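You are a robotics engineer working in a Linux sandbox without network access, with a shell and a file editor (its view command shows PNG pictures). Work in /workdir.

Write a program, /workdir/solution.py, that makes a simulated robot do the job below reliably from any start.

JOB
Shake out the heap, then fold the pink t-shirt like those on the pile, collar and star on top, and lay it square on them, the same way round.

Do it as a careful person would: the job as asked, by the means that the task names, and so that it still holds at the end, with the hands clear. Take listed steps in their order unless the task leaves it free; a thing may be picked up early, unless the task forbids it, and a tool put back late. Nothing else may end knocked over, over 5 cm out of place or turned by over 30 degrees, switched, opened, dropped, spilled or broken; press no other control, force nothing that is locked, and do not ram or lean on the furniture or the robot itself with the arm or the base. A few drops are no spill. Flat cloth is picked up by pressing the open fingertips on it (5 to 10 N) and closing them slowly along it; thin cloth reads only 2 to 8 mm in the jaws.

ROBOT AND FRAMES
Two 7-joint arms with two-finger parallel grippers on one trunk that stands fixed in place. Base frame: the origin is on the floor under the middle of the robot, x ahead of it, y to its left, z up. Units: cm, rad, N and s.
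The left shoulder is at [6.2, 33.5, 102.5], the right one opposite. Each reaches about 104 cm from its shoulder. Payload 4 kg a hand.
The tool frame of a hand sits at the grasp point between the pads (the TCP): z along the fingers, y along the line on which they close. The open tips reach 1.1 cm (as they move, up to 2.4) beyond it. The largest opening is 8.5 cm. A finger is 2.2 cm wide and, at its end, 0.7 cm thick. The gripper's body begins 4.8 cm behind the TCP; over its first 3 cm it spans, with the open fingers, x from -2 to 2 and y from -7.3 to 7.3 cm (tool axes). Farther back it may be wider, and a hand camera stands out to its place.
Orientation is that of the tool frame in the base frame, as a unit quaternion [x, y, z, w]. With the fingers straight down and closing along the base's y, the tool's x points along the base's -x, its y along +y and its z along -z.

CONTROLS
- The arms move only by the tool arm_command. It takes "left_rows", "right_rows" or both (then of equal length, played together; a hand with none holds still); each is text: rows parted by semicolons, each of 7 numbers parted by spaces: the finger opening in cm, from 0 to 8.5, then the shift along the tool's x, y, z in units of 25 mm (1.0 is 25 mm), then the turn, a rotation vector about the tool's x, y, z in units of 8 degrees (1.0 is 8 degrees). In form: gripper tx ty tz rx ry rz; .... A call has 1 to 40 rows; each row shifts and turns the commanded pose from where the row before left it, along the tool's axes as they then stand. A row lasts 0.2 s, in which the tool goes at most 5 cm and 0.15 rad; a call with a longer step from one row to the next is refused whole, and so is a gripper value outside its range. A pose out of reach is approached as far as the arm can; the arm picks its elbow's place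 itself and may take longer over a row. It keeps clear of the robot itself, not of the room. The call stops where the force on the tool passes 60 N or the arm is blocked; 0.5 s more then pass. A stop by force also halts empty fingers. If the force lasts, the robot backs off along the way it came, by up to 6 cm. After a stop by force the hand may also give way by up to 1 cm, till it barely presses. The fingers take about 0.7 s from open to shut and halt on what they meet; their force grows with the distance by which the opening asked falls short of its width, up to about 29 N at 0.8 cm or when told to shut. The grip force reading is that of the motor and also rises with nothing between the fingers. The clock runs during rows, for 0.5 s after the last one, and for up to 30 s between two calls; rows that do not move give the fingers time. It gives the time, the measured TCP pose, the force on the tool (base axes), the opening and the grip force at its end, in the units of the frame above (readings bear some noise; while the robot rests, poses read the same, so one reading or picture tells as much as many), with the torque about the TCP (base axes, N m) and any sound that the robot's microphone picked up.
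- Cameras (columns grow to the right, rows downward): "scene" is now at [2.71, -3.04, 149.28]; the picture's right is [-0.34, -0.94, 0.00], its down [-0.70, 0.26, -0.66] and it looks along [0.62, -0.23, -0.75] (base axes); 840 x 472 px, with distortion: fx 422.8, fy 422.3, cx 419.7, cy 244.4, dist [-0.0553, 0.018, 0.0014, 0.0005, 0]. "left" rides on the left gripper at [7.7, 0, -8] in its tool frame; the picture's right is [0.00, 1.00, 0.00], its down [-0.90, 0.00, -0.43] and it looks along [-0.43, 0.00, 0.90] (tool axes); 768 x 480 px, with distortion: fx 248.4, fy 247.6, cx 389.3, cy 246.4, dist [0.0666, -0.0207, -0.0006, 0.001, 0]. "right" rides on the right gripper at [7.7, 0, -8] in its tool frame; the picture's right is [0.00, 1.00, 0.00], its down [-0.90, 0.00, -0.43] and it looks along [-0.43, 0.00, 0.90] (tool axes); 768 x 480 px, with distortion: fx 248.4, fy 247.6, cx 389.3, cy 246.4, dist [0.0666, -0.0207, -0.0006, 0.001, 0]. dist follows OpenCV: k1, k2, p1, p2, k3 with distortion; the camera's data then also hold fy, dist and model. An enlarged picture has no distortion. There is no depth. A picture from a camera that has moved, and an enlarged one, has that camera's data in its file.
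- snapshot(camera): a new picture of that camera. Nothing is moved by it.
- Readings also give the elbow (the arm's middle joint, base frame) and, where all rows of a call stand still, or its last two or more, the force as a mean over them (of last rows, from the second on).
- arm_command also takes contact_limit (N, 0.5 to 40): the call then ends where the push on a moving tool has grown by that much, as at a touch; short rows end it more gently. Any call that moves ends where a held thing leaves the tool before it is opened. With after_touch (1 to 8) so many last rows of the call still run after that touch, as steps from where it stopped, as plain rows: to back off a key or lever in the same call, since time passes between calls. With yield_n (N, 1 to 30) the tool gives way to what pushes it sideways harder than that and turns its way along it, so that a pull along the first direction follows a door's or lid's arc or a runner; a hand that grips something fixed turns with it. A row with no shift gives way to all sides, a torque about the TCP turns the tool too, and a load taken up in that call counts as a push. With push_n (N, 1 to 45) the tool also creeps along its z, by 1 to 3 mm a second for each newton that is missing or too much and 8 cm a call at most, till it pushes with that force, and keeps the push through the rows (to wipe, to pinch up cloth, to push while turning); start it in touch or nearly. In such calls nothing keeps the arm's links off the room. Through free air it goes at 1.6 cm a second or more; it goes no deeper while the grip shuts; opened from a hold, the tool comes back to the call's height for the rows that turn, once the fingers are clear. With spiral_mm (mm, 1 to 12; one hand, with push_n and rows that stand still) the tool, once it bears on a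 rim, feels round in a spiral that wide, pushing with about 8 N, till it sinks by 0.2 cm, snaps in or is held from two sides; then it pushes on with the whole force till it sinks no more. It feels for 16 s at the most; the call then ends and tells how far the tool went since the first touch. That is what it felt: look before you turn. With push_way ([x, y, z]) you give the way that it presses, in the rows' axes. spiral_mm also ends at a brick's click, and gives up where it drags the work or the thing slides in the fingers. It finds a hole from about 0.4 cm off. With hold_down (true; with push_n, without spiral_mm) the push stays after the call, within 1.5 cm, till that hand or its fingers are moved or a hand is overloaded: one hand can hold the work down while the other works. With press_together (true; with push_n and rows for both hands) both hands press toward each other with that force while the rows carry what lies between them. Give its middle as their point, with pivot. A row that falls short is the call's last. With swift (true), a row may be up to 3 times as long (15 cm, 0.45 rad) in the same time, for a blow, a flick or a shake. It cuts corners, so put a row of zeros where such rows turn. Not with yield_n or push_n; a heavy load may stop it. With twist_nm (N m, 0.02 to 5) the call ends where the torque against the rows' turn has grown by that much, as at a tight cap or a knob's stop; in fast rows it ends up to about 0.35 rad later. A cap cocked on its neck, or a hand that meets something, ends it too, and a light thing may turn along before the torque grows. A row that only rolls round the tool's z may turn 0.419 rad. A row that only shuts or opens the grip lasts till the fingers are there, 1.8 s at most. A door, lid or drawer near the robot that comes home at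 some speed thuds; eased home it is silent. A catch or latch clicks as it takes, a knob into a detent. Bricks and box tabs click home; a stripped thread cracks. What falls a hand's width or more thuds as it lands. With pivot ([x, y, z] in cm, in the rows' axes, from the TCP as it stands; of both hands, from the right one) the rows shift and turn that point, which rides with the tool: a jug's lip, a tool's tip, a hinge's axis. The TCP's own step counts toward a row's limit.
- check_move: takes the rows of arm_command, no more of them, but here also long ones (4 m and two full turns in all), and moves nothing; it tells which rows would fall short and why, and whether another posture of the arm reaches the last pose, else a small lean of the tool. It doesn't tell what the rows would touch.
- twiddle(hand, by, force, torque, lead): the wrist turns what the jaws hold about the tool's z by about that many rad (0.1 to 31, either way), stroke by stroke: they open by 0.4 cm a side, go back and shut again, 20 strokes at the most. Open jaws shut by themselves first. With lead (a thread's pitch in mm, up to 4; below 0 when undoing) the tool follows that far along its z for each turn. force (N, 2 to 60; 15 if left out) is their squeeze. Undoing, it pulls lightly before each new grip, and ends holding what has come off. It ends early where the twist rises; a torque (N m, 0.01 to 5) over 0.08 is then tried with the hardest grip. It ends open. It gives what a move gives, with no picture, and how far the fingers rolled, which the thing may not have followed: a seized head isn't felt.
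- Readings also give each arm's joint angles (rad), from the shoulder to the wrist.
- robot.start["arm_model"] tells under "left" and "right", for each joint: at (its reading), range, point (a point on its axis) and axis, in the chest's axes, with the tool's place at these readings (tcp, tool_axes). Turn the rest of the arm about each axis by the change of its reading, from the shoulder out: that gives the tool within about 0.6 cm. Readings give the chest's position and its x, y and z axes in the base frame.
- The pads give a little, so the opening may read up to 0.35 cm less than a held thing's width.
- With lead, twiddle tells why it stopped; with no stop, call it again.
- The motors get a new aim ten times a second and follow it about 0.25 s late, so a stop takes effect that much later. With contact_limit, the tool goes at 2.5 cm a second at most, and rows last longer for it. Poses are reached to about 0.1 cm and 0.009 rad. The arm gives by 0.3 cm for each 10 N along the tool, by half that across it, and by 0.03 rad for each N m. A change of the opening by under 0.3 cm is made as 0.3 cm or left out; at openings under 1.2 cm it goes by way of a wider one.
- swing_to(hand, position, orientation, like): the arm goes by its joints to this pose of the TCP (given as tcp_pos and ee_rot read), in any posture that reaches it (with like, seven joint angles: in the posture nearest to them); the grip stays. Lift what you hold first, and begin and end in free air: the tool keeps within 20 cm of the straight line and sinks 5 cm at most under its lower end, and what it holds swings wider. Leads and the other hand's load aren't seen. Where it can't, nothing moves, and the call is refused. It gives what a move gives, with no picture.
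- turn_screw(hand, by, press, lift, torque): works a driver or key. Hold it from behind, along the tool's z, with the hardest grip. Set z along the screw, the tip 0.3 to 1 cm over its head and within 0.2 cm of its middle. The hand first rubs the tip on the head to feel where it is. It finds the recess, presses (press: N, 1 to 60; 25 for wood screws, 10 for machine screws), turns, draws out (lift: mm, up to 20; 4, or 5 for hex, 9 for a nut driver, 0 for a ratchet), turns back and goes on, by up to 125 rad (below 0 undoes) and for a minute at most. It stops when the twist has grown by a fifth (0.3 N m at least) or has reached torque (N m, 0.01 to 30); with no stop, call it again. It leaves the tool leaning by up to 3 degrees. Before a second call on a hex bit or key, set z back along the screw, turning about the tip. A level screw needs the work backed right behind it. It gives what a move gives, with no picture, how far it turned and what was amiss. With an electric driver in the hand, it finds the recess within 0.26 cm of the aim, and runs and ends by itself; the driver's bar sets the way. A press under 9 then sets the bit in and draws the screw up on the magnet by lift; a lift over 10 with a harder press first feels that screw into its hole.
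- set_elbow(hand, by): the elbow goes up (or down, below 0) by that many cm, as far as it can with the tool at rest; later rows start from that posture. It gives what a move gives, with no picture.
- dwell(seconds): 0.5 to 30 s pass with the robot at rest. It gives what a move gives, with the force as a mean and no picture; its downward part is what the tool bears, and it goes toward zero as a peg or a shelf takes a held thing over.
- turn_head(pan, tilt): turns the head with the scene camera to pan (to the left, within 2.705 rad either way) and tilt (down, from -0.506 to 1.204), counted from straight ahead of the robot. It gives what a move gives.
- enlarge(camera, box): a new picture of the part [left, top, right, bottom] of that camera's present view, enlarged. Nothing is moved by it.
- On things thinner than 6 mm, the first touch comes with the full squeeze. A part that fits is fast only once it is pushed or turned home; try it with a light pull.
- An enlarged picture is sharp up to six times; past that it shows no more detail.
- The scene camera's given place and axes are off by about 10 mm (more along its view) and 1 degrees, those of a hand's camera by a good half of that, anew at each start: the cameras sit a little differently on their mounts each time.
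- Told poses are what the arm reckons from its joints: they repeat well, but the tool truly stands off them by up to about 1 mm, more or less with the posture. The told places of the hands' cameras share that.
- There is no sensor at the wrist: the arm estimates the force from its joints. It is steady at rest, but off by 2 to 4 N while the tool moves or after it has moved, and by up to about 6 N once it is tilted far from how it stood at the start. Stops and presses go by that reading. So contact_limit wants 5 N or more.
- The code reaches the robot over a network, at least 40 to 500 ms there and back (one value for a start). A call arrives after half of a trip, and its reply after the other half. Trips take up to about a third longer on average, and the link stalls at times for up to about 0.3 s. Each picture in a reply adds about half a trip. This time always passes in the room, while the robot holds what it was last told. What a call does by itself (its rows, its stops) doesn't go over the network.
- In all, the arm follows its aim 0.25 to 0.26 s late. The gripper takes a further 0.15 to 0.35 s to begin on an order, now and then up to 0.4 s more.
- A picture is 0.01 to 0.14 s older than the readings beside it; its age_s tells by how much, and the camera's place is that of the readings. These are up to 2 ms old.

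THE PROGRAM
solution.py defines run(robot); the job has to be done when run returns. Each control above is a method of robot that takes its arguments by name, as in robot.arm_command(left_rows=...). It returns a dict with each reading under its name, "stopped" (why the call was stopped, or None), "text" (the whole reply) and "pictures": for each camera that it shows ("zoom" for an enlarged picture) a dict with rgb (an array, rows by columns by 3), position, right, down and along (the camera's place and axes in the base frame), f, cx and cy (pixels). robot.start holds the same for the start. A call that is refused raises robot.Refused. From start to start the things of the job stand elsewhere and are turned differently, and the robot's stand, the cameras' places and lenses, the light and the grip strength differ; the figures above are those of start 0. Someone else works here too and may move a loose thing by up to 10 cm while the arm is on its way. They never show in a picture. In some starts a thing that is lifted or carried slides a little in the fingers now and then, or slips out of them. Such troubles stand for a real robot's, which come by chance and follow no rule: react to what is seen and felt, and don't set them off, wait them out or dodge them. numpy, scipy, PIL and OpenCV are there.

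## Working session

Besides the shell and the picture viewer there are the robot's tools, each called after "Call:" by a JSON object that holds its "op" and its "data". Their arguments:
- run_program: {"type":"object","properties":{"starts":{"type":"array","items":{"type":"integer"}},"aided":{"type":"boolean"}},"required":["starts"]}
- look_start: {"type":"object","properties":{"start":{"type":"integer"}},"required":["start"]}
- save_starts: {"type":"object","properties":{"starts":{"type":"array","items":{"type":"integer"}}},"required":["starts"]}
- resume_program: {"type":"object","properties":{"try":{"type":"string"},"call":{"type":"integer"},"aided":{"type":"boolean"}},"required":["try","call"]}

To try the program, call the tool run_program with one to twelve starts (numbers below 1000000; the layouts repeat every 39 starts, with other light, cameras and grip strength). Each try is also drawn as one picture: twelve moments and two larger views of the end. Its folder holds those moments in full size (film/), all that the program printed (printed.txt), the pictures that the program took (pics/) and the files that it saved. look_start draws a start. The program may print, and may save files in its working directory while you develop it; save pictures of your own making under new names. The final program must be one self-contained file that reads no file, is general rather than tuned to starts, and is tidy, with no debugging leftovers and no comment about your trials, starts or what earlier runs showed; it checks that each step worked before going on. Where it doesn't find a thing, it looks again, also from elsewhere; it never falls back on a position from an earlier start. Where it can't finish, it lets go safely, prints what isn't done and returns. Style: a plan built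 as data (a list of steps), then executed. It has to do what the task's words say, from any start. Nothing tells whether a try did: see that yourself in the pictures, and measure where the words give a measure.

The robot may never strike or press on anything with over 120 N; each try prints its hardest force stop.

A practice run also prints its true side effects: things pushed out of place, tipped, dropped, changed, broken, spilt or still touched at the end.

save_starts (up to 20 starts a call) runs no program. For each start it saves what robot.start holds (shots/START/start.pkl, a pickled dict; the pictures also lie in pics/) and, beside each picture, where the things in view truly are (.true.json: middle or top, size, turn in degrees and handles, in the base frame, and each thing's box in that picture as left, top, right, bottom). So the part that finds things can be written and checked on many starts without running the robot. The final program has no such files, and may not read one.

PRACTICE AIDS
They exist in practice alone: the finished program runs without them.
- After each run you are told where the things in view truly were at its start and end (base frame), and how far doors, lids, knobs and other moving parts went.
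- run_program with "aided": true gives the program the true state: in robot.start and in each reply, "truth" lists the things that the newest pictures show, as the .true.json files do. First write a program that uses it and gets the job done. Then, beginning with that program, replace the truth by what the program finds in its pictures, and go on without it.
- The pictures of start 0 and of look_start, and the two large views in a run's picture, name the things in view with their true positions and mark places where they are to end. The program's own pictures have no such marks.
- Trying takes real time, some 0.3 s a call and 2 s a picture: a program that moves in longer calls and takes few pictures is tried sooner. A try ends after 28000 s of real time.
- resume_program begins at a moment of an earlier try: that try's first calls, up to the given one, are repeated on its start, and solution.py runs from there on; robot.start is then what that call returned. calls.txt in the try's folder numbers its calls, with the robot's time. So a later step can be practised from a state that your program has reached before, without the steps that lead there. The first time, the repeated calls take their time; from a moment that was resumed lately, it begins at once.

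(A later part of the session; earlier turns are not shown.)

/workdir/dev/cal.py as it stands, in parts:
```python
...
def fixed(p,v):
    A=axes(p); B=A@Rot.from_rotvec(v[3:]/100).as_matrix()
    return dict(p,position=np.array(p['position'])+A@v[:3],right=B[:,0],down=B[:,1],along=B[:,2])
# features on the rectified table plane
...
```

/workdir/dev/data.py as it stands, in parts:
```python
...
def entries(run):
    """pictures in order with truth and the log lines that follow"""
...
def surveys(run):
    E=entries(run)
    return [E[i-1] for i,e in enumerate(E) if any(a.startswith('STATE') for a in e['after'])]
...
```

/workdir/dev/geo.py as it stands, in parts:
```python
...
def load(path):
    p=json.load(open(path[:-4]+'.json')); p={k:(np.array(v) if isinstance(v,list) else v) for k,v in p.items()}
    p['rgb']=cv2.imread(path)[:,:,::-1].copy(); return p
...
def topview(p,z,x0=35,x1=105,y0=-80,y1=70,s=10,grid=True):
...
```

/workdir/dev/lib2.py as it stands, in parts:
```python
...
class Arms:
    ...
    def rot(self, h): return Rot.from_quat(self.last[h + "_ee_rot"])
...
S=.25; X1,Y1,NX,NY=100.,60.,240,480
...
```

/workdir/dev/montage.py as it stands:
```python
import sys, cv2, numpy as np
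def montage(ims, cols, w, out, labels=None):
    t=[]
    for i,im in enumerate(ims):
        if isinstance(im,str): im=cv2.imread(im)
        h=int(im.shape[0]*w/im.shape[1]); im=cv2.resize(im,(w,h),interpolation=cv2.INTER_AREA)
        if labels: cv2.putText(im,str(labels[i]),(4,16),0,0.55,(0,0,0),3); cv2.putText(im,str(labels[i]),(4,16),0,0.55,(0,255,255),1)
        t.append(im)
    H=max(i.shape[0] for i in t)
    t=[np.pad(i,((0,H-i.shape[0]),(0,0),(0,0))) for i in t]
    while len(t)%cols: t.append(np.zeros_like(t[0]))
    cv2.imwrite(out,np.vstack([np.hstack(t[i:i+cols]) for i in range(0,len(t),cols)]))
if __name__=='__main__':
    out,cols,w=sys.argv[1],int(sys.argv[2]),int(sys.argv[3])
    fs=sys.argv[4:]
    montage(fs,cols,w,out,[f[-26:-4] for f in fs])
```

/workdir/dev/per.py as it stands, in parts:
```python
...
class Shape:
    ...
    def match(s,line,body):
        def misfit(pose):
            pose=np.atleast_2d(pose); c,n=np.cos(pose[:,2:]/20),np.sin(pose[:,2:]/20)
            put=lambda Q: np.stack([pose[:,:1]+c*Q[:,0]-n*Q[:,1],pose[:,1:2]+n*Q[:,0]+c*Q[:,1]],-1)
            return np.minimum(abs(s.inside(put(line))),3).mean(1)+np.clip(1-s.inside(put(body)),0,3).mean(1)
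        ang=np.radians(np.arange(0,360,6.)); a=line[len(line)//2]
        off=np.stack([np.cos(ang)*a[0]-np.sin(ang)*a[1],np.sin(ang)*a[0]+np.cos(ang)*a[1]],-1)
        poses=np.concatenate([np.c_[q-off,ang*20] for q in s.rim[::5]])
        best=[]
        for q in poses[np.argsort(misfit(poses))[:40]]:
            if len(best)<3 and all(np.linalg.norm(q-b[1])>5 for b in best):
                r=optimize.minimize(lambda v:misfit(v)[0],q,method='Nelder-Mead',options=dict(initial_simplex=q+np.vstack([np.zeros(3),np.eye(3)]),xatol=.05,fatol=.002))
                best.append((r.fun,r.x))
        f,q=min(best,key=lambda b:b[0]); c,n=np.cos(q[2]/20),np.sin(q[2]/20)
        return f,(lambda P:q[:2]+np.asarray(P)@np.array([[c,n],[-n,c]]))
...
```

View /workdir/view/a.png

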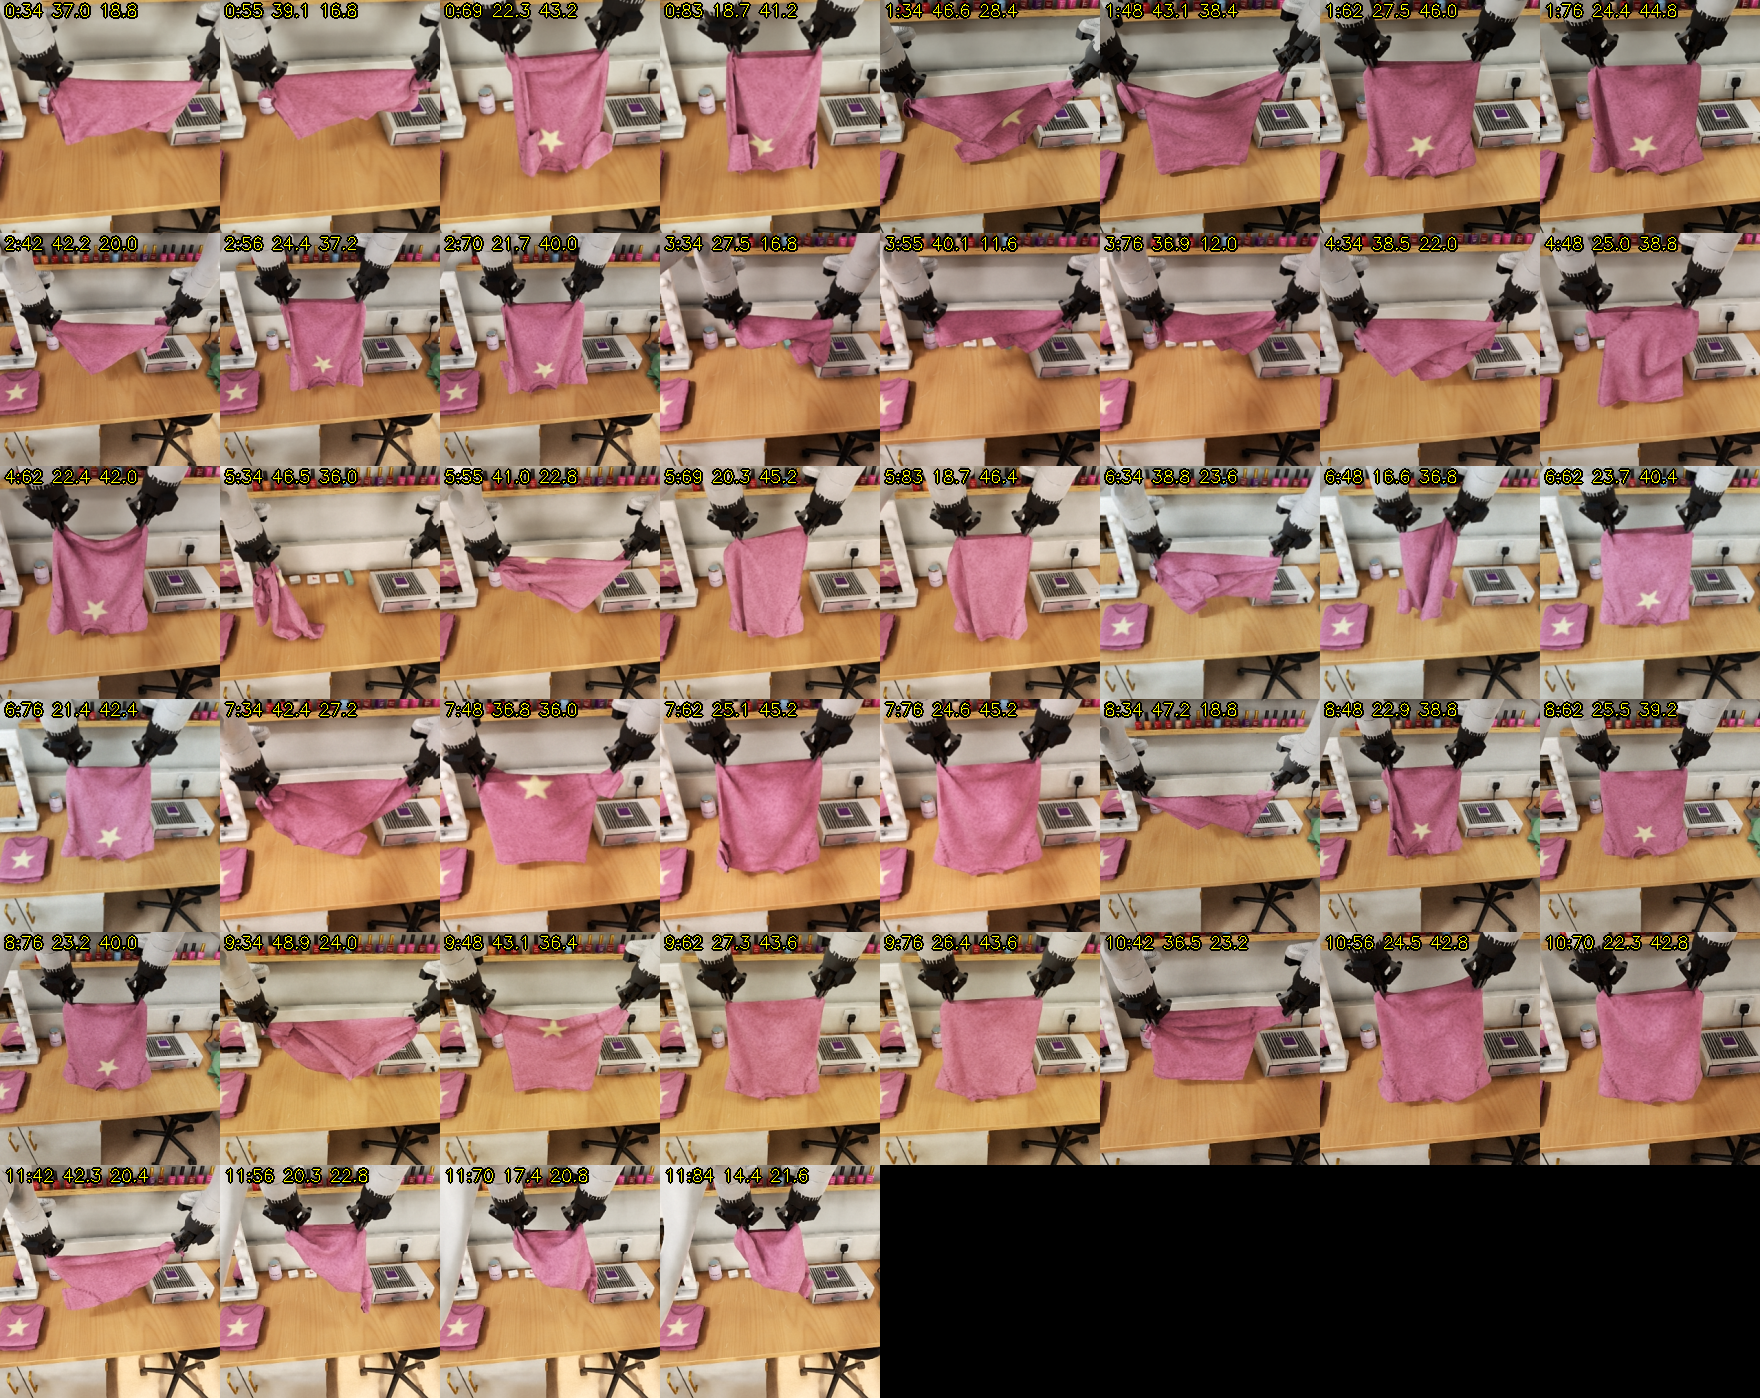

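```bash
mkdir -p /workdir/src; cd /workdir/src; cat > a_base.py <<'E'
"""Shake out the pink t-shirt, fold it like those on the pile and lay it on them.

Lengths are in cm and angles in degrees, in the robot's base frame.
"""
import itertools
import os, time  #D
from collections import namedtuple

import cv2
import numpy as np
from scipy import ndimage, optimize
from scipy.spatial.transform import Rotation

HANDS = ("left", "right")
SIDE = {"left": 1, "right": -1}
OTHER = {"left": "right", "right": "left"}
UP = np.array([0.0, 0.0, 1.0])

# The fixed furniture: the table's top and front edge, the back of its free part,
# and the boxes (low corner, high corner) that the hands keep out of.
TABLE, FRONT, BACK = 77.0, 50.0, 93.5
EXTRACTOR = ((73.0, -58.0, TABLE), (95.0, -29.5, TABLE + 7.5))
MIRROR = ((83.0, 21.0, TABLE), (105.0, 70.0, TABLE + 55))
SUNDRIES = ((BACK, -70.0, TABLE), (110.0, 70.0, TABLE + 5))

_log = open("log.txt", "w") if "runs" in os.getcwd() else None  #D
def log(*a): print(*[np.round(v, 2).tolist() if isinstance(v, (np.ndarray, float, np.floating)) else v for v in a], file=_log, flush=True)  #D
START = int(os.getcwd().split("start")[-1]) if _log else int(os.environ.get("START", 0))  #D


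class Trouble(Exception):
    """A step has not had the result that it should have."""


# ---------------------------------------------------------------- geometry

def unit(vector):
    return np.asarray(vector, float) / max(np.linalg.norm(vector), 1e-9)


def way(angle):
    return np.array([np.cos(np.radians(angle)), np.sin(np.radians(angle))])


def bearing(vector):
    return float(np.degrees(np.arctan2(vector[1], vector[0])))


def wrap(angle):
    return (angle + 180) % 360 - 180


def distance(a, b):
    return np.linalg.norm(np.subtract(a, b), axis=-1)


class Frame(namedtuple("Frame", "origin angle")):
    """Axes on the table: along the angle, and to the left of it."""

    @property
    def along(self):
        return way(self.angle)

    @property
    def across(self):
        return way(self.angle + 90)

    def place(self, points):
        return self.origin + np.asarray(points) @ np.array([self.along, self.across])

    def measure(self, points):
        return (np.asarray(points) - self.origin) @ np.array([self.along, self.across]).T


# ---------------------------------------------------------------- poses of the hands

Pose = namedtuple("Pose", "pos rot gap")
Leg = namedtuple("Leg", "poses pace")  # hand -> Pose, and the most cm in one row
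FAST, BRISK, GENTLE = 12.0, 6.0, 3.0
UPPER_ARM, FOREARM, WRIST_TO_TCP, WRIST_REACH = 42.1, 31.4, 31.0, 70.5


def shoulder(hand):
    return np.array([6.2, 33.5 * SIDE[hand], 102.5])


def aimed(fingers, camera_side):
    """The tool's orientation from the way its fingers point and the side its camera is on."""
    z = unit(fingers)
    x = unit(camera_side - (camera_side @ z) * z)
    return Rotation.from_matrix(np.column_stack([x, np.cross(z, x), z]))


def slanted(heading, lean, tilt=0.0):
    """Fingers that lean from straight down towards the heading, and tilt to the left of it."""
    return np.r_[np.tan(np.radians(lean)) * way(heading) + np.tan(np.radians(tilt)) * way(heading + 90), -1]


def facing(heading, lean, tilt=0.0):
    return aimed(slanted(heading, lean, tilt), np.r_[way(heading), 0])


def tips_at(xy, z, rot, gap=0.0):
    """The pose with the middle of the finger tips over xy and their lowest corner at z."""
    length = np.sqrt(5.7 ** 2 - (gap / 2 - 0.55) ** 2) - 3.3
    x_axis, y_axis, z_axis = rot.as_matrix().T
    drop = 1.1 * abs(x_axis[2]) + (gap / 2 + 0.7) * abs(y_axis[2])
    return Pose(np.r_[xy, z + drop] - length * z_axis, rot, gap)


def raised(pose, height):
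    return pose._replace(pos=pose.pos + height * UP)


def wrist(pose):
    return pose.pos - pose.rot.apply([0, 0, WRIST_TO_TCP])


def elbow(hand, pose):
    line = wrist(pose) - shoulder(hand)
    span = min(np.linalg.norm(line), UPPER_ARM + FOREARM)
    along = (UPPER_ARM ** 2 - FOREARM ** 2 + span ** 2) / (2 * span)
    lift = np.sqrt(max(UPPER_ARM ** 2 - along ** 2, 0))
    line = unit(line)
    return shoulder(hand) + along * line + lift * unit(UP - line[2] * line)


def in_reach(hand, pose):
    return distance(wrist(pose), shoulder(hand)) < WRIST_REACH


def reaching(hand, xy, z, fingers, camera_side, gap=0.0):
    """Like tips_at, but the fingers swing away from the shoulder as far as reach demands."""
    outward = unit(np.r_[xy, z] - shoulder(hand))
    for share in np.arange(0, 4, 0.04):
        pose = tips_at(xy, z, aimed(unit(fingers) + share * outward, camera_side), gap)
        if in_reach(hand, pose):
            break
    return pose


def carrying(hand, xy, z, heading, lean, tilt=0.0):
    return reaching(hand, xy, z, slanted(heading, lean, tilt), np.r_[way(heading), 0])


# Balls (x, y, z, radius) in the tool's frame that cover the gripper, its camera and the wrist.
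HAND_BALLS = np.array([(0, -2, -1, 1.6), (0, 2, -1, 1.6), (0, -4, -6, 2.4), (0, 4, -6, 2.4), (7.7, -3, -9.5, 2.3),
                       (7.7, 3, -9.5, 2.3), *((0, 0, -back, 4.7) for back in (11, 16, 21, 26, 31))])


def balls(hand, pose):
    centres = np.vstack([pose.pos + pose.rot.apply(HAND_BALLS[:, :3]), np.linspace(wrist(pose), elbow(hand, pose), 7)])
    return centres, np.r_[HAND_BALLS[:, 3], np.full(7, 5.2)]


def gap_between(first, second):
    return (distance(first[0][:, None], second[0]) - first[1][:, None] - second[1]).min()


def gap_to_boxes(body, boxes):
    centres, radii = body
    return min((distance(centres, np.clip(centres, low, high)) - radii).min() for low, high in boxes)


def between(start, end, share):
    turn = (start.rot.inv() * end.rot).as_rotvec()
    return Pose(start.pos + share * (end.pos - start.pos), start.rot * Rotation.from_rotvec(share * turn), end.gap)


def clearance(start, legs):
    """The least distance between the two arms on their way through the legs."""
    least = np.inf
    for leg in legs:
        end = {**start, **leg.poses}
        for share in np.linspace(0.125, 1, 8):
            least = min(least, gap_between(*(balls(h, between(start[h], end[h], share)) for h in HANDS)))
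        start = end
    return least


class Arms:
    """Plays legs of motion, and keeps track of the poses that the robot was told."""

    def __init__(self, robot):
        self.robot = robot
        self.reading = robot.start
        self.told = {hand: self.measured(hand, min(robot.start[hand + "_finger_gap"], 8.5)) for hand in HANDS}
        self.count = 0  #D

    def call(self, control, **arguments):
        began = time.time()  #D
        reply = getattr(self.robot, control)(**arguments)
        if "left_tcp_pos" in reply:
            self.reading = reply
        self.count += 1  #D
        for q in (reply.get("truth") or []) if reply.get("pictures") else []:  #D
            if q["name"] == "pink t-shirt": log("  T", self.count, arguments.get("camera"), q["own_corners"], q["neck"], q["lies_open"], q["top_z"], {k: v for k, v in q.items() if k not in ("name", "own_corners", "neck", "lies_open", "top_z", "box", "centre")})  #D
        if control not in ("snapshot", "enlarge"): log(f"#{self.count} t={reply.get('time_s')} n={next((len(v.split(';')) for k, v in arguments.items() if 'rows' in k), 0)} real={time.time() - began:.0f} {(reply.get('stopped') or '')[:70]}", *(f"{h[0]}:{reply.get(h + '_tcp_pos')} g{reply.get(h + '_finger_gap')} F{reply.get(h + '_contact_force')} q{reply.get(h + '_joint angles')[5:]}" for h in HANDS if h + "_rows" in arguments))  #D
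        else: log("  P", self.count, control, arguments.get("camera"))  #D
        return reply

    def measured(self, hand, gap):
        return Pose(np.array(self.reading[hand + "_tcp_pos"], float), Rotation.from_quat(self.reading[hand + "_ee_rot"]), gap)

    def holding(self):
        return [hand for hand in HANDS if self.told[hand].gap == 0 and self.reading[hand + "_finger_gap"] > 0.1]

    def rows(self, leg, hands):
        goals = {hand: leg.poses.get(hand, self.told[hand]) for hand in hands}
        turns = {hand: (self.told[hand].rot.inv() * goals[hand].rot).as_rotvec() for hand in hands}
        length = max(max(distance(goals[hand].pos, self.told[hand].pos), np.linalg.norm(turns[hand]) / 0.033) for hand in hands)
        count = max(1, int(np.ceil(length / leg.pace)))
        for index in range(count):
            row = {}
            for hand in hands:
                start, turn = self.told[hand], turns[hand] / count
                shift = (start.rot * Rotation.from_rotvec(turn * index)).inv().apply(goals[hand].pos - start.pos) / count
                row[hand] = np.r_[goals[hand].gap, shift / 2.5, np.degrees(turn) / 8]
            yield row
        self.told.update(goals)

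    def play(self, legs, **options):
        """Runs the legs; False if the robot stopped on the way."""
        hands = [hand for hand in HANDS if any(hand in leg.poses for leg in legs)]
        rows = [row for leg in legs for row in self.rows(leg, hands)]
        for first in range(0, len(rows), 40):
            part = rows[first:first + 40]
            texts = {hand + "_rows": ";".join(" ".join(f"{value:.4f}" for value in row[hand]) for row in part) for hand in hands}
            swift = any(np.linalg.norm(row[hand][1:4]) > 1.99 or np.linalg.norm(row[hand][4:]) > 1.07 for row in part for hand in hands)
            reply = self.call("arm_command", **texts, **options, **({"swift": True} if swift else {}))
            if reply["stopped"]:
                break
        missed = max(distance(self.measured(hand, 0).pos, self.told[hand].pos) for hand in hands)
        if missed > 0.7: log("   MISSED", missed, {h: np.round(self.told[h].pos, 1).tolist() for h in hands}, "" if reply["stopped"] else reply["text"][:400])  #D
        if reply["stopped"] or missed > 2.5:
            for hand in hands:
                shut = self.reading[hand + "_finger_gap"] < 2
                self.told[hand] = self.measured(hand, 0.0 if shut else min(self.reading[hand + "_finger_gap"], 8.5))
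            return False
        return True

    def move(self, legs):
        if not self.play(legs):
            raise Trouble("an arm stopped on its way, or the cloth slipped")

    def route(self, start, goals):
        """Legs to the goals: both arms at once, or one after the other where they would meet."""
        orders = [[Leg(goals, FAST)]]
        if len(goals) == 2:
            orders += [[Leg({hand: goals[hand]}, FAST) for hand in order] for order in (HANDS, HANDS[::-1])]
        return max(orders, key=lambda legs: min(clearance(start, legs), 4.0))

    def look(self, camera):
        return self.call("snapshot", camera=camera)["pictures"][camera]


E
cat > b_see.py <<'E'
# ---------------------------------------------------------------- pictures

CELL = 0.25
GRID = np.stack(np.meshgrid(np.arange(40, 100, CELL), np.arange(-60, 60, CELL), indexing="ij"), -1)


def axes(picture):
    return np.array([picture["right"], picture["down"], picture["along"]], float).T


def remounted(picture, error):
    """The picture with its camera shifted by error[:3] and turned by error[3:] hundredths of a radian."""
    right, down, along = (axes(picture) @ Rotation.from_rotvec(error[3:] / 100).as_matrix()).T
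    return dict(picture, position=picture["position"] + axes(picture) @ error[:3], right=right, down=down, along=along)


def pixels(picture, points):
    local = (points - np.asarray(picture["position"])) @ axes(picture)
    depth = np.maximum(local[..., 2], 1e-3)
    x, y = local[..., 0] / depth, local[..., 1] / depth
    r2 = np.minimum(x * x + y * y, 4)
    k1, k2, p1, p2 = picture["dist"][:4]
    radial = 1 + k1 * r2 + k2 * r2 * r2
    column = picture["cx"] + picture["f"] * (x * radial + 2 * p1 * x * y + p2 * (r2 + 2 * x * x))
    row = picture["cy"] + picture["fy"] * (y * radial + p1 * (r2 + 2 * y * y) + 2 * p2 * x * y)
    return np.where((r2 > 3.6)[..., None], -1e4, np.stack([column, row], -1)).astype(np.float32)


def sample(picture, points):
    """The colours that the picture shows at a grid of points in space; black where it doesn't see them."""
    return cv2.remap(picture["rgb"], pixels(picture, points), None, cv2.INTER_LINEAR)


def from_above(picture, z):
    return sample(picture, np.dstack([GRID, np.full(GRID.shape[:2], z)]))


def colours(rgb):
    """Masks of the shirts' pink and of the stars' cream."""
    hue, saturation, value = cv2.split(cv2.cvtColor(cv2.GaussianBlur(rgb, (0, 0), 1).astype(np.float32) / 255, cv2.COLOR_RGB2HSV))
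    hue = wrap(hue)
    return ((hue > -55) & (hue < 6) & (saturation > 0.22) & (value > 0.12),
            (hue > 22) & (hue < 80) & (saturation > 0.08) & (saturation < 0.5) & (value > 0.3))


def morphed(mask, operation, radius):
    size = 2 * round(radius / CELL) + 1
    return cv2.morphologyEx(mask.astype(np.uint8), operation, cv2.getStructuringElement(cv2.MORPH_ELLIPSE, (size, size))) > 0


def blobs(mask, least):
    """The mask's connected parts of at least that area, the largest first."""
    labels, _ = ndimage.label(mask)
    areas = np.bincount(labels.ravel())[1:] * CELL ** 2
    return [labels == index + 1 for index in np.argsort(-areas) if areas[index] >= least]


def area(mask):
    return mask.sum() * CELL ** 2


def mount_error(pictures):
    """How a hand's camera sits off its told place, from the points that its pictures have in common."""
    found = []
    for picture in pictures:
        grey = cv2.resize(cv2.cvtColor(from_above(picture, TABLE), cv2.COLOR_RGB2GRAY), None, fx=2, fy=2, interpolation=cv2.INTER_CUBIC)
        keys, looks = cv2.SIFT_create(1500, contrastThreshold=0.015).detectAndCompute(grey, cv2.erode(np.uint8(grey > 0), np.ones((9, 9))))
        spots = GRID[0, 0] + (np.array([key.pt[::-1] for key in keys]).reshape(-1, 2) - 0.5) / 2 * CELL
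        found.append(((np.c_[spots, np.full(len(spots), TABLE)] - picture["position"]) @ axes(picture), looks))
    matches = []
    for i, j in itertools.combinations(range(len(pictures)), 2):
        if min(len(found[i][0]), len(found[j][0])) > 1:
            pairs = cv2.BFMatcher().knnMatch(found[i][1], found[j][1], k=2)
            pairs = [best for best, second in pairs if best.distance < 0.78 * second.distance]
            matches.append((i, j, found[i][0][[pair.queryIdx for pair in pairs]], found[j][0][[pair.trainIdx for pair in pairs]]))

    def misses(error):
        """By how much the two rays of each match miss each other."""
        cameras = [remounted(picture, error) for picture in pictures]
        normals = [(np.cross(a @ axes(cameras[i]).T, b @ axes(cameras[j]).T), cameras[j]["position"] - cameras[i]["position"])
                   for i, j, a, b in matches]
        return np.concatenate([[]] + [normal @ base / (np.linalg.norm(normal, axis=1) + 1e-6) for normal, base in normals])

    def residuals(error, scale):
        miss = misses(error)[near] / scale
        return np.r_[np.sign(miss) * np.sqrt(np.log1p(miss ** 2)), error[:3] / 0.5, error[3:]]

    error = np.zeros(6)
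    near = abs(misses(error)) < 3
    for scale in (1.0, 0.4, 0.15):
        error = optimize.least_squares(residuals, error, args=(scale,)).x
    log("mount", error, near.sum(), (abs(misses(error)) < 0.25).sum())  #D
    if (abs(misses(error)) < 0.25).sum() < 40:
        raise Trouble("the camera's pictures have too little in common")
    return error


def trace(corners, spacing):
    corners = np.array(corners, float)
    sides = [np.linspace(a, b, max(1, round(distance(a, b) / spacing)), endpoint=False) for a, b in zip(corners, corners[1:])]
    return np.concatenate(sides + [corners[-1:]])


def patch(downs, acrosses):
    return np.array(list(itertools.product(downs, acrosses)), float)


# Parts of a flat t-shirt, as (down from the collar, across): a stretch of its outline, points that
# lie within it, and the misfit up to which an outline counts as showing that part.
Pattern = namedtuple("Pattern", "line body limit")
LENGTH, HALF_WIDTH = 44.5, 15.3
NECKLINE = [(4.6, -13.6), (0.3, -5.2), (1.4, -2), (1.4, 2), (0.3, 5.2), (4.6, 13.6)]
HEM = Pattern(trace([(30, -HALF_WIDTH), (LENGTH, -HALF_WIDTH), (LENGTH, HALF_WIDTH), (30, HALF_WIDTH)], 1.5),
              patch((27, 32, 37, 42), (-12, -6, 0, 6, 12)), 0.55)
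SLEEVE = Pattern(trace([(5.5, -15), *NECKLINE[1:], (11.5, 24.7), (19.8, 19), (18.6, 15.5), (26, 15.5)], 1.2),
                 np.vstack([patch((7, 11), (-10, -5, 0, 5, 10)), patch((15, 19), (0, 6, 12))]), 0.5)
TOPS = (SLEEVE, Pattern(SLEEVE.line * (1, -1), SLEEVE.body * (1, -1), SLEEVE.limit),
        Pattern(trace([(7.5, -18), *NECKLINE, (7.5, 18)], 1.0), patch((8, 12), (-12, -6, 0, 6, 12)), 0.36))


class Outline:
    """A piece of cloth as seen from above."""

    def __init__(self, pink):
        self.mask = ndimage.binary_fill_holes(pink)
        self.star = area(self.mask & ~pink) > 6
        self.points = GRID[self.mask]
        self.depths = CELL * np.where(self.mask, ndimage.distance_transform_edt(self.mask) - 0.5,
                                      0.5 - ndimage.distance_transform_edt(~self.mask))
        contour = max(cv2.findContours(self.mask.astype(np.uint8), cv2.RETR_EXTERNAL, cv2.CHAIN_APPROX_NONE)[0], key=len)
        self.rim = GRID[contour[:, 0, 1], contour[:, 0, 0]]

    def depth(self, points):
        """How far the points lie within the outline."""
        cells = np.moveaxis((np.asarray(points) - GRID[0, 0]) / CELL, -1, 0)
        return ndimage.map_coordinates(self.depths, cells, order=1, mode="nearest")

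    def edge(self, point, direction):
        """How far it is from the point to the outline, going in that direction."""
        steps = np.arange(0, 60, 0.1)
        return steps[np.argmax(self.depth(point + steps[:, None] * direction) < 0)]

    def match(self, pattern):
        """The pattern's misfit as a share of its limit, and the frame in which it fits best."""
        def misfit(trials):
            x, y, turn = np.atleast_2d(trials).T[..., None]
            cos, sin = np.cos(turn / 20), np.sin(turn / 20)
            line, body = (self.depth(np.stack([x + cos * a - sin * b, y + sin * a + cos * b], -1))
                          for a, b in (pattern.line.T, pattern.body.T))
            return np.minimum(abs(line), 3).mean(1) + np.clip(1 - body, 0, 3).mean(1)

        angles = np.arange(0, 360, 6.0)
        anchors = np.array([Frame(0, angle).place(pattern.line[len(pattern.line) // 2]) for angle in angles])
        trials = np.concatenate([np.c_[point - anchors, np.radians(angles) * 20] for point in self.rim[::5]])
        fits = []
        for trial in trials[np.argsort(misfit(trials))[:40]]:
            if len(fits) < 3 and all(distance(trial, fit.x) > 5 for fit in fits):
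                options = dict(initial_simplex=trial + np.eye(4, 3), xatol=0.05, fatol=0.002)
                fits.append(optimize.minimize(lambda t: misfit(t)[0], trial, method="Nelder-Mead", options=options))
        best = min(fits, key=lambda fit: fit.fun)
        return best.fun / pattern.limit, Frame(best.x[:2], wrap(np.degrees(best.x[2] / 20)))

    def near(self, point, depth=1.3):
        """The place nearest to the point where the fingers can press the cloth on the table."""
        places = self.points[(self.depths[self.mask] >= depth) & (self.points[:, 0] > FRONT + 2)]
        if not len(places):
            raise Trouble("no part of the shirt lies on the table")
        return places[np.argmin(distance(places, point))]

    def tips(self):
        """The outline's corners, the sharpest first, each as a place to pinch it and the way into the cloth."""
        cover = np.array([(distance(self.points, point) < 4.5).sum() for point in self.rim[::2]]) * CELL ** 2 / (np.pi * 4.5 ** 2)
        corners = []
        for index in np.argsort(cover):
            point = self.rim[::2][index]
            if (cover[index] < 0.38 or len(corners) < 2) and all(distance(point, other) > 6 for other in corners):
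                corners.append(point)
        inwards = [unit(self.points[distance(self.points, point) < 5].mean(0) - point) for point in corners]
        return [(self.near(point + 2.2 * inward, 0.8), inward) for point, inward in zip(corners, inwards)]


# The frame has its origin in the middle of the top shirt and runs towards the collar.
Pile = namedtuple("Pile", "frame length width top")


def starred_blob(picture, z):
    """The largest pink thing on the table with a star on it, and that star, as masks."""
    pink, _ = colours(from_above(picture, z))
    for blob in blobs(pink & (GRID[..., 0] < MIRROR[0][0]), 250):
        whole = ndimage.binary_fill_holes(blob)
        stars = blobs(whole & ~blob, 15)
        if stars and area(whole) > 0.85 * np.prod(cv2.minAreaRect(np.float32(GRID[whole]))[1]):
            return whole, stars[0]
    raise Trouble("the pile is not in view")


def pile_top(first, second):
    """The height at which two pictures agree on the place of the pile's star."""
    heights = TABLE + 2, TABLE + 6
    low, high = (np.subtract(*(GRID[starred_blob(picture, z)[1]].mean(0) for picture in (first, second))) for z in heights)
    return heights[0] + (heights[1] - heights[0]) * (low @ (low - high)) / ((low - high) @ (low - high))


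def find_pile(picture, top):
    """The pile, from a picture taken from above it."""
    whole, star = starred_blob(picture, top - 0.5)
    centre, size, angle = cv2.minAreaRect(np.float32(GRID[whole]))
    angle = (angle + (90 if size[0] < size[1] else 0) + 90) % 180 - 90
    frame = Frame(np.array(centre), angle)
    log("pile", frame.origin, angle, np.array(size), top, "star", frame.measure(GRID[star].mean(0)), area(star))  #D
    return Pile(frame, max(size), min(size), top)


def pile_shadow(pile, picture):
    """What the pile covers of the table in a picture, as a mask."""
    corners = pile.frame.place(patch((-1, 1), (-1, 1)) * (pile.length / 2 + 1, pile.width / 2 + 1))
    eye = np.asarray(picture["position"])
    cast = eye[:2] + (corners - eye[:2]) * (eye[2] - TABLE) / (eye[2] - pile.top)
    cells = np.int32(np.rint((np.vstack([corners, cast]) - GRID[0, 0]) / CELL))[:, ::-1]
    return cv2.fillConvexPoly(np.zeros(GRID.shape[:2], np.uint8), cv2.convexHull(np.ascontiguousarray(cells)), 1) > 0


def find_shirt(picture, pile, height=0.5):
    """The outline of the loose shirt, or None."""
    pink, _ = colours(from_above(picture, TABLE + height))
    x, y = GRID[..., 0], GRID[..., 1]
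    pink &= ~pile_shadow(pile, picture) & (x < BACK + 2)
    pink &= ~((x > EXTRACTOR[0][0]) & (y < EXTRACTOR[1][1])) & ~((x > MIRROR[0][0]) & (y > MIRROR[0][1]))
    found = blobs(morphed(pink, cv2.MORPH_OPEN, 0.3), 100)
    return Outline(found[0]) if found else None


def hanging(picture, tips):
    """How far the cloth hangs below the finger tips (a list of points), and whether its star shows."""
    x, y, z = np.mean(tips, axis=0)
    half = np.ptp(np.array(tips)[:, 1]) / 2 + (3 if len(tips) == 2 else 12)
    ys, zs = np.meshgrid(np.arange(y - half, y + half, CELL), np.arange(z + 3, TABLE - 5, -CELL))
    pink, cream = colours(sample(picture, np.dstack([np.full_like(ys, x), ys, zs])))
    found = blobs(morphed(pink, cv2.MORPH_OPEN, 0.75), 60)
    if not found:
        return 0.0, False
    star = ndimage.binary_fill_holes(morphed(found[0], cv2.MORPH_CLOSE, 5)) & cream
    return z - zs[found[0]].min(), bool(blobs(morphed(star, cv2.MORPH_OPEN, 0.75), 8))


E
cat > ../dev/tsee.py <<'E'
exec(open('/workdir/src/a_base.py').read()+open('/workdir/src/b_see.py').read())
import data,re
from montage import montage
ims=[];lab=[]
for k in range(12):
    run=f'/workdir/runs/005_start{k}'; S=data.surveys(run)
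    pics=[data.load(run+f'/pics/{n}_left.png') for n in ('000','003','007')]+[data.load(S[-1]['file'])]
    t=time.time(); v=mount_error(pics); P=[remounted(p,v) for p in pics]
    try: top=pile_top(P[1],P[2])
    except Trouble as e: print(e); top=81.2
    pile=find_pile(P[2],top); print('   t',round(time.time()-t,2))
    E=data.entries(run); out=[]
    for i,e in enumerate(E):
        if e['cam']=='scene' and any(a.startswith('hang') for a in e['after']) and any(a.startswith('span') for a in E[i-1]['after']):
            ln=[a for a in E[i-1]['after'] if a.startswith('#')][-1]
            tips=[np.array(eval(m))+[1,0,-2.2] for m in re.findall(r'[lr]:(\[.*?\])',ln)]
            h,s=hanging(data.load(e['file']),tips); out.append(f"{e['call']}:{h:.0f}{'*' if s else ''}")
    print('   ',out)
    for e in S:
        t=time.time(); o=find_shirt(remounted(data.load(e['file']),v),pile)
        if o is None: continue
        im=np.ascontiguousarray(from_above(remounted(data.load(e['file']),v),77.5)[...,::-1])
        c=lambda q: tuple(int(a) for a in ((q-GRID[0,0])/CELL)[::-1])
        for q in o.rim: im[c(q)[::-1]]=255
        for q,w in o.tips(): cv2.circle(im,c(q),4,(255,0,0),-1)
        h=o.match(HEM)[0]; tp=min(o.match(p)[0] for p in TOPS)
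        ims.append(im[::-1,::-1][10:240,130:420].copy()); lab.append(f"{k}:{e['call']} H{h:.1f} T{tp:.1f} {'*' if o.star else ''} {time.time()-t:.1f}s")
montage(ims,6,290,'/workdir/view/a.png',lab)
E
cd ../dev; python tsee.py
```

```text
mount [0.21, 0.17, 0.26, -0.33, -0.02, 0.23] 321 278
the pile is not in view
pile [65.25, 36.62] 0.0 [18.25, 22.0] 81.2 star [-2.83, -0.04] 36.75
   t 0.39
    ['34:20*', '55:18*', '69:45*', '83:43*']
mount [0.63, 0.24, -0.14, -0.6, -0.11, 0.97] 246 203
pile [65.91, 32.11] -4.29 [18.44, 22.04] 81.0 star [-2.67, 0.12] 39.5
   t 0.34
    ['34:30*', '48:40*', '62:47*', '76:46*']
mount [0.19, 0.07, -0.36, -0.77, 0.35, -0.37] 168 128
pile [67.3, 27.45] 5.19 [22.36, 18.36] 80.89 star [-2.62, 0.16] 35.06
   t 0.35
    ['42:21*', '56:40*', '70:42*']
mount [0.65, 0.31, -0.4, -0.28, -0.95, -0.05] 136 116
pile [64.88, 29.88] 0.0 [22.25, 18.25] 80.61 star [-2.87, 0.06] 35.81
   t 0.37
    ['34:20*', '55:12', '76:13']
mount [-0.09, 0.62, 0.63, 0.66, -0.11, -0.17] 283 239
the pile is not in view
pile [67.52, 32.43] 4.51 [21.81, 18.02] 81.2 star [-2.54, 0.24] 39.06
   t 0.35
    ['34:23*', '48:41*', '62:44*']
mount [0.34, 0.39, 0.58, -0.8, -1.56, 0.38] 177 153
the pile is not in view
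pile [67.12, 38.62] 0.0 [18.25, 21.75] 81.2 star [-2.59, 0.34] 38.5
   t 0.31
    ['34:37', '55:24*', '69:46*', '83:47*']
mount [0.81, -0.12, -0.13, -0.61, -0.07, 0.01] 130 98
pile [65.8, 24.55] 1.36 [22.18, 18.29] 81.67 star [-2.63, 0.31] 40.12
   t 0.37
    ['34:25', '48:38*', '62:42*', '76:44*']
mount [-0.21, -0.07, 0.69, 0.23, 0.37, 0.08] 355 298
pile [66.03, 29.68] 2.6 [22.05, 18.19] 80.89 star [-2.65, 0.36] 36.25
   t 0.37
    ['34:28*', '48:38*', '62:47*', '76:47*']
mount [0.37, 0.05, 0.75, -0.81, 0.83, -0.04] 231 196
pile [66.25, 35.38] 0.0 [18.25, 22.0] 80.81 star [-2.69, 0.47] 39.19
   t 0.37
    ['34:20*', '48:40*', '62:41*', '76:42*']
mount [-0.19, -0.15, -0.48, 0.02, 0.55, -0.34] 281 237
the pile is not in view
pile [67.12, 35.5] 0.0 [17.5, 21.25] 81.2 star [-2.58, 0.3] 43.0
   t 0.33
    ['34:26*', '48:38*', '62:46*', '76:46*']
mount [-0.29, 0.29, -1.15, 0.38, -0.39, 0.96] 201 157
the pile is not in view
pile [66.28, 37.61] 3.01 [21.54, 18.16] 81.2 star [-2.55, 0.23] 33.94
   t 0.32
    ['42:24', '56:44*', '70:44*']
mount [-0.77, 0.01, 0.23, 0.31, 0.2, 0.63] 397 339
pile [66.52, 27.29] -2.05 [18.02, 22.12] 80.67 star [-2.67, 0.16] 41.0
   t 0.35
    ['42:22*', '56:24', '70:23*', '84:24*']
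```

View /workdir/view/a.png

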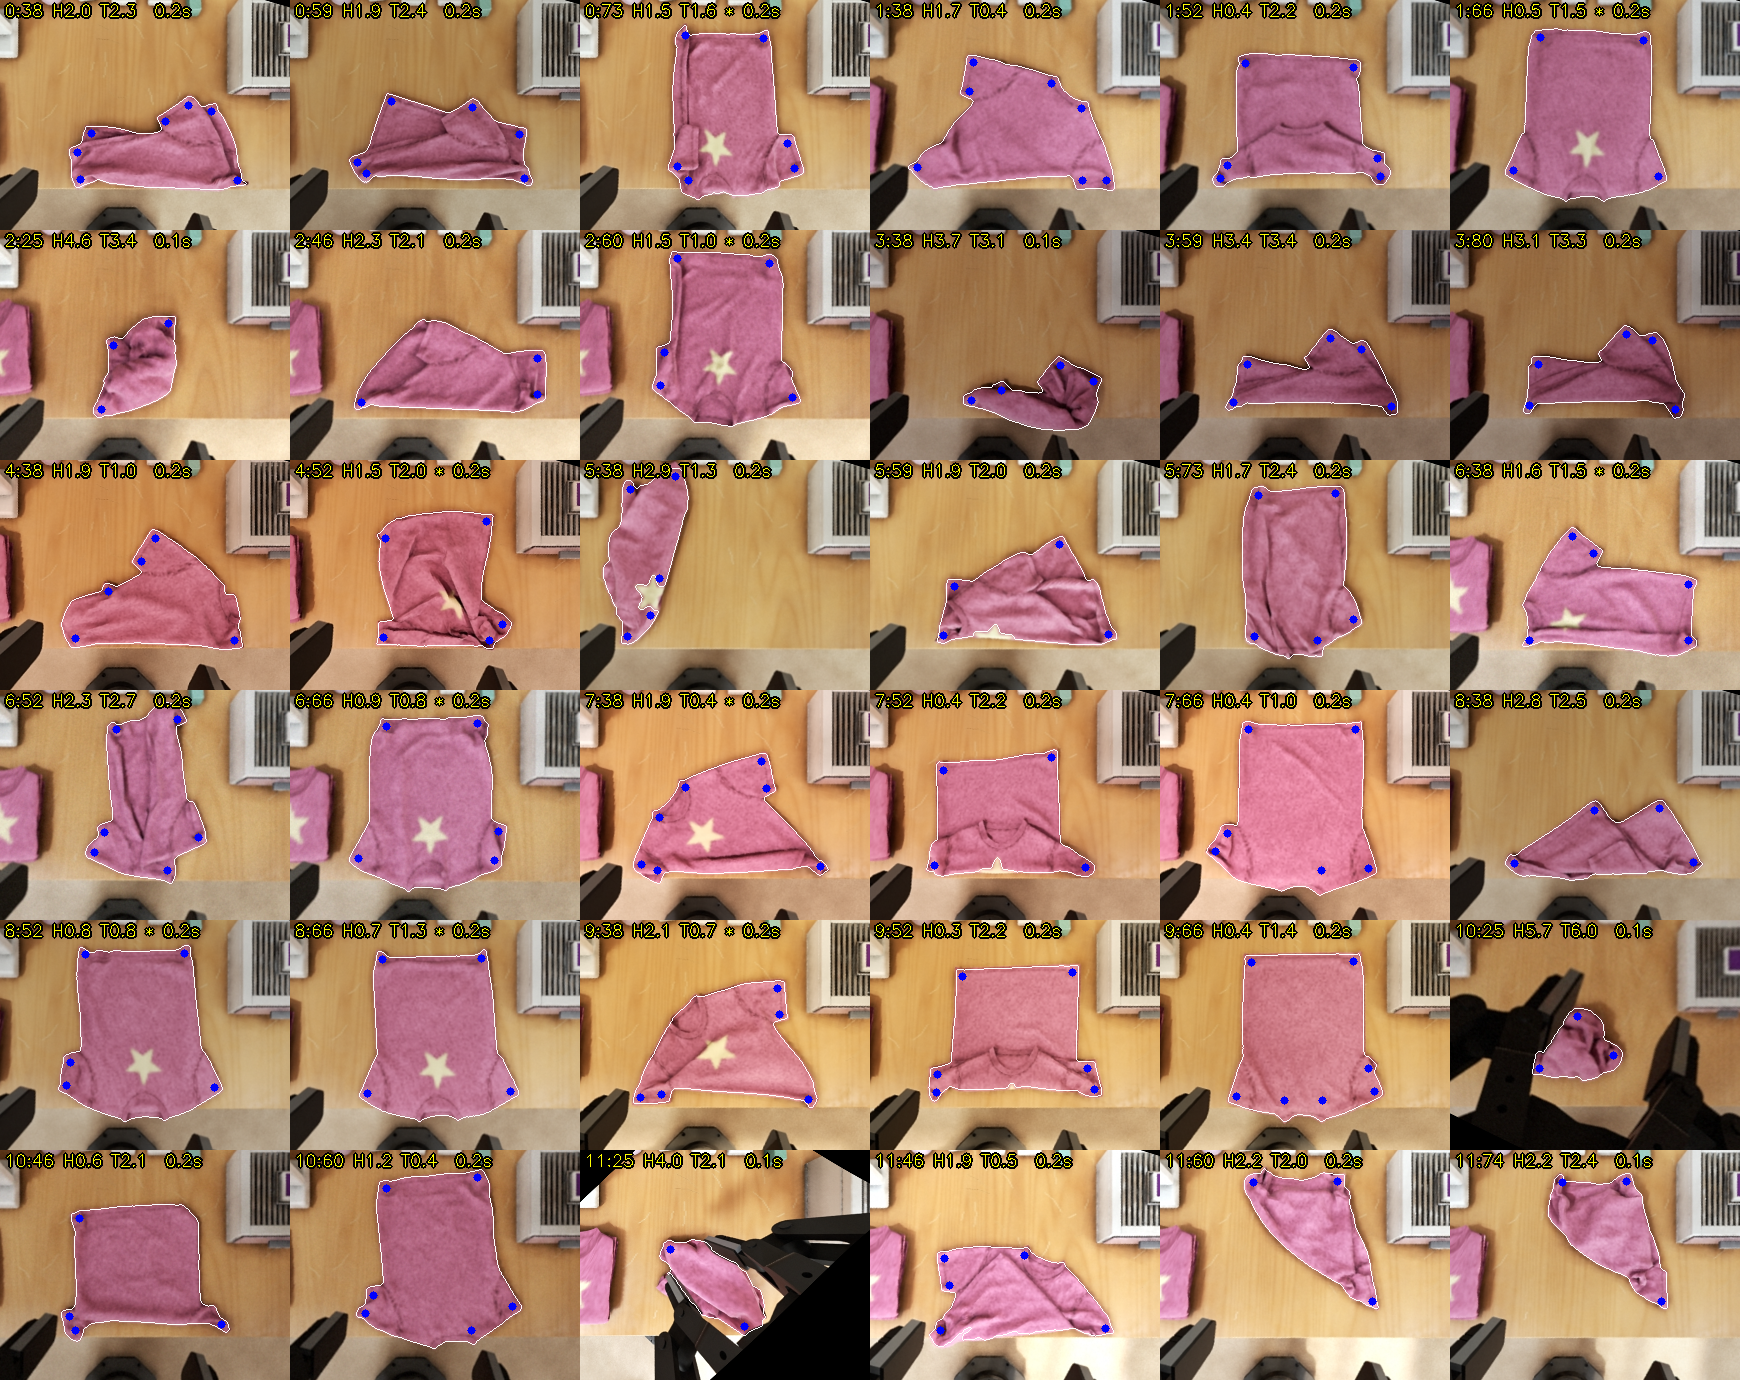

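```bash
cd /workdir/src; python - <<'E'
s=open('b_see.py').read()
s=s.replace('''    star = ndimage.binary_fill_holes(morphed(found[0], cv2.MORPH_CLOSE, 5)) & cream
    return z - zs[found[0]].min(), bool(blobs(morphed(star, cv2.MORPH_OPEN, 0.75), 8))
''','''    flanked = np.maximum.accumulate(found[0], axis=1) & np.maximum.accumulate(found[0][:, ::-1], axis=1)[:, ::-1]
    top = np.argmax(found[0][:, abs(ys[0] - y) < 8].mean(axis=1) > 0.5)
    star = flanked & cream & (abs(ys - y) < 8) & (zs < zs[top, 0]) & (zs > zs[found[0]].min() + 4)
    return z - zs[found[0]].min(), bool(blobs(morphed(star, cv2.MORPH_OPEN, 0.75), 8))
''')
s=s.replace('''    def near(self, point, depth=1.3):''','''    def box(self):
        """The rectangle that its sides follow: a frame in the middle that runs away from the robot, length and width."""
        slope_x, slope_y = np.gradient(ndimage.gaussian_filter(self.mask.astype(float), 1 / CELL))
        slopes = slope_x + 1j * slope_y
        frame = Frame(self.points.mean(0), np.degrees(np.angle((slopes ** 4).sum())) / 4)
        half = np.percentile(abs(frame.measure(self.points)), 95, axis=0)
        shares = np.linspace(-0.7, 0.7, 9)
        far, near = (np.median([self.edge(frame.place((0, share * half[1])), sign * frame.along) for share in shares]) for sign in (1, -1))
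        left, right = (np.median([self.edge(frame.place((share * half[0], 0)), sign * frame.across) for share in shares]) for sign in (1, -1))
        return Frame(frame.place(((far - near) / 2, (left - right) / 2)), frame.angle), far + near, left + right

    def near(self, point, depth=1.3):''')
s=s.replace('''    centre, size, angle = cv2.minAreaRect(np.float32(GRID[whole]))
    angle = (angle + (90 if size[0] < size[1] else 0) + 90) % 180 - 90
    frame = Frame(np.array(centre), angle)
    log("pile", frame.origin, angle, np.array(size), top, "star", frame.measure(GRID[star].mean(0)), area(star))  #D
    return Pile(frame, max(size), min(size), top)
''','''    frame, length, width = Outline(whole).box()
    log("pile", frame.origin, frame.angle, length, width, top, "star", frame.measure(GRID[star].mean(0)), area(star))  #D
    return Pile(frame, length, width, top)
''')
s=s.replace("whole, star = starred_blob(picture, top - 0.5)","whole, star = starred_blob(picture, top - 1)")
open('b_see.py','w').write(s)
E
cd ../dev; python tsee.py | grep -v "mount\|   t "; python -c "
from data import *
from montage import montage
ims=[topview(load(f'/workdir/runs/005_start{k}/pics/007_left.png'),80.5,50,84,12,52,s=14,grid=False) for k in (1,2,9)]
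cv2.imwrite('/workdir/view/a.png',np.hstack(ims))"
```

```text
the pile is not in view
pile [64.92, 36.71] 2.04 21.7 18.3 81.2 star [-2.49, 0.13] 37.75
    ['34:20', '55:18', '69:45*', '83:43*']
pile [65.77, 32.17] -4.18 21.9 18.5 81.0 star [-2.51, 0.21] 40.44
    ['34:30*', '48:40', '62:47*', '76:46*']
pile [67.14, 27.45] 4.79 22.0 18.5 80.89 star [-2.38, 0.17] 36.44
    ['42:21', '56:40*', '70:42*']
pile [64.54, 29.82] 0.77 21.9 18.6 80.61 star [-2.54, 0.24] 36.44
    ['34:20', '55:12', '76:13']
the pile is not in view
pile [67.42, 32.58] 4.03 21.5 18.0 81.2 star [-2.38, 0.2] 40.06
    ['34:23', '48:41', '62:44*']
the pile is not in view
pile [66.97, 38.99] -0.53 21.8 18.3 81.2 star [-2.38, 0.15] 39.62
    ['34:37', '55:24', '69:46', '83:47']
pile [65.63, 24.63] -0.18 22.1 18.6 81.67 star [-2.43, 0.19] 41.75
    ['34:25', '48:38', '62:42*', '76:44*']
pile [65.85, 29.85] 1.43 21.9 18.3 80.89 star [-2.49, 0.21] 37.56
    ['34:28', '48:38*', '62:47', '76:47']
pile [66.16, 35.77] -1.74 21.8 18.4 80.81 star [-2.58, 0.17] 39.81
    ['34:20', '48:40*', '62:41*', '76:42*']
the pile is not in view
pile [67.0, 35.74] -0.72 21.2 17.8 81.2 star [-2.4, 0.19] 44.06
    ['34:26', '48:38*', '62:46', '76:46']
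the pile is not in view
pile [66.19, 37.84] 2.65 21.5 18.1 81.2 star [-2.42, 0.14] 34.56
    ['42:24', '56:44', '70:44']
pile [66.33, 27.32] -2.72 22.0 18.2 80.67 star [-2.45, 0.16] 41.94
    ['42:22', '56:24', '70:23', '84:24']
```

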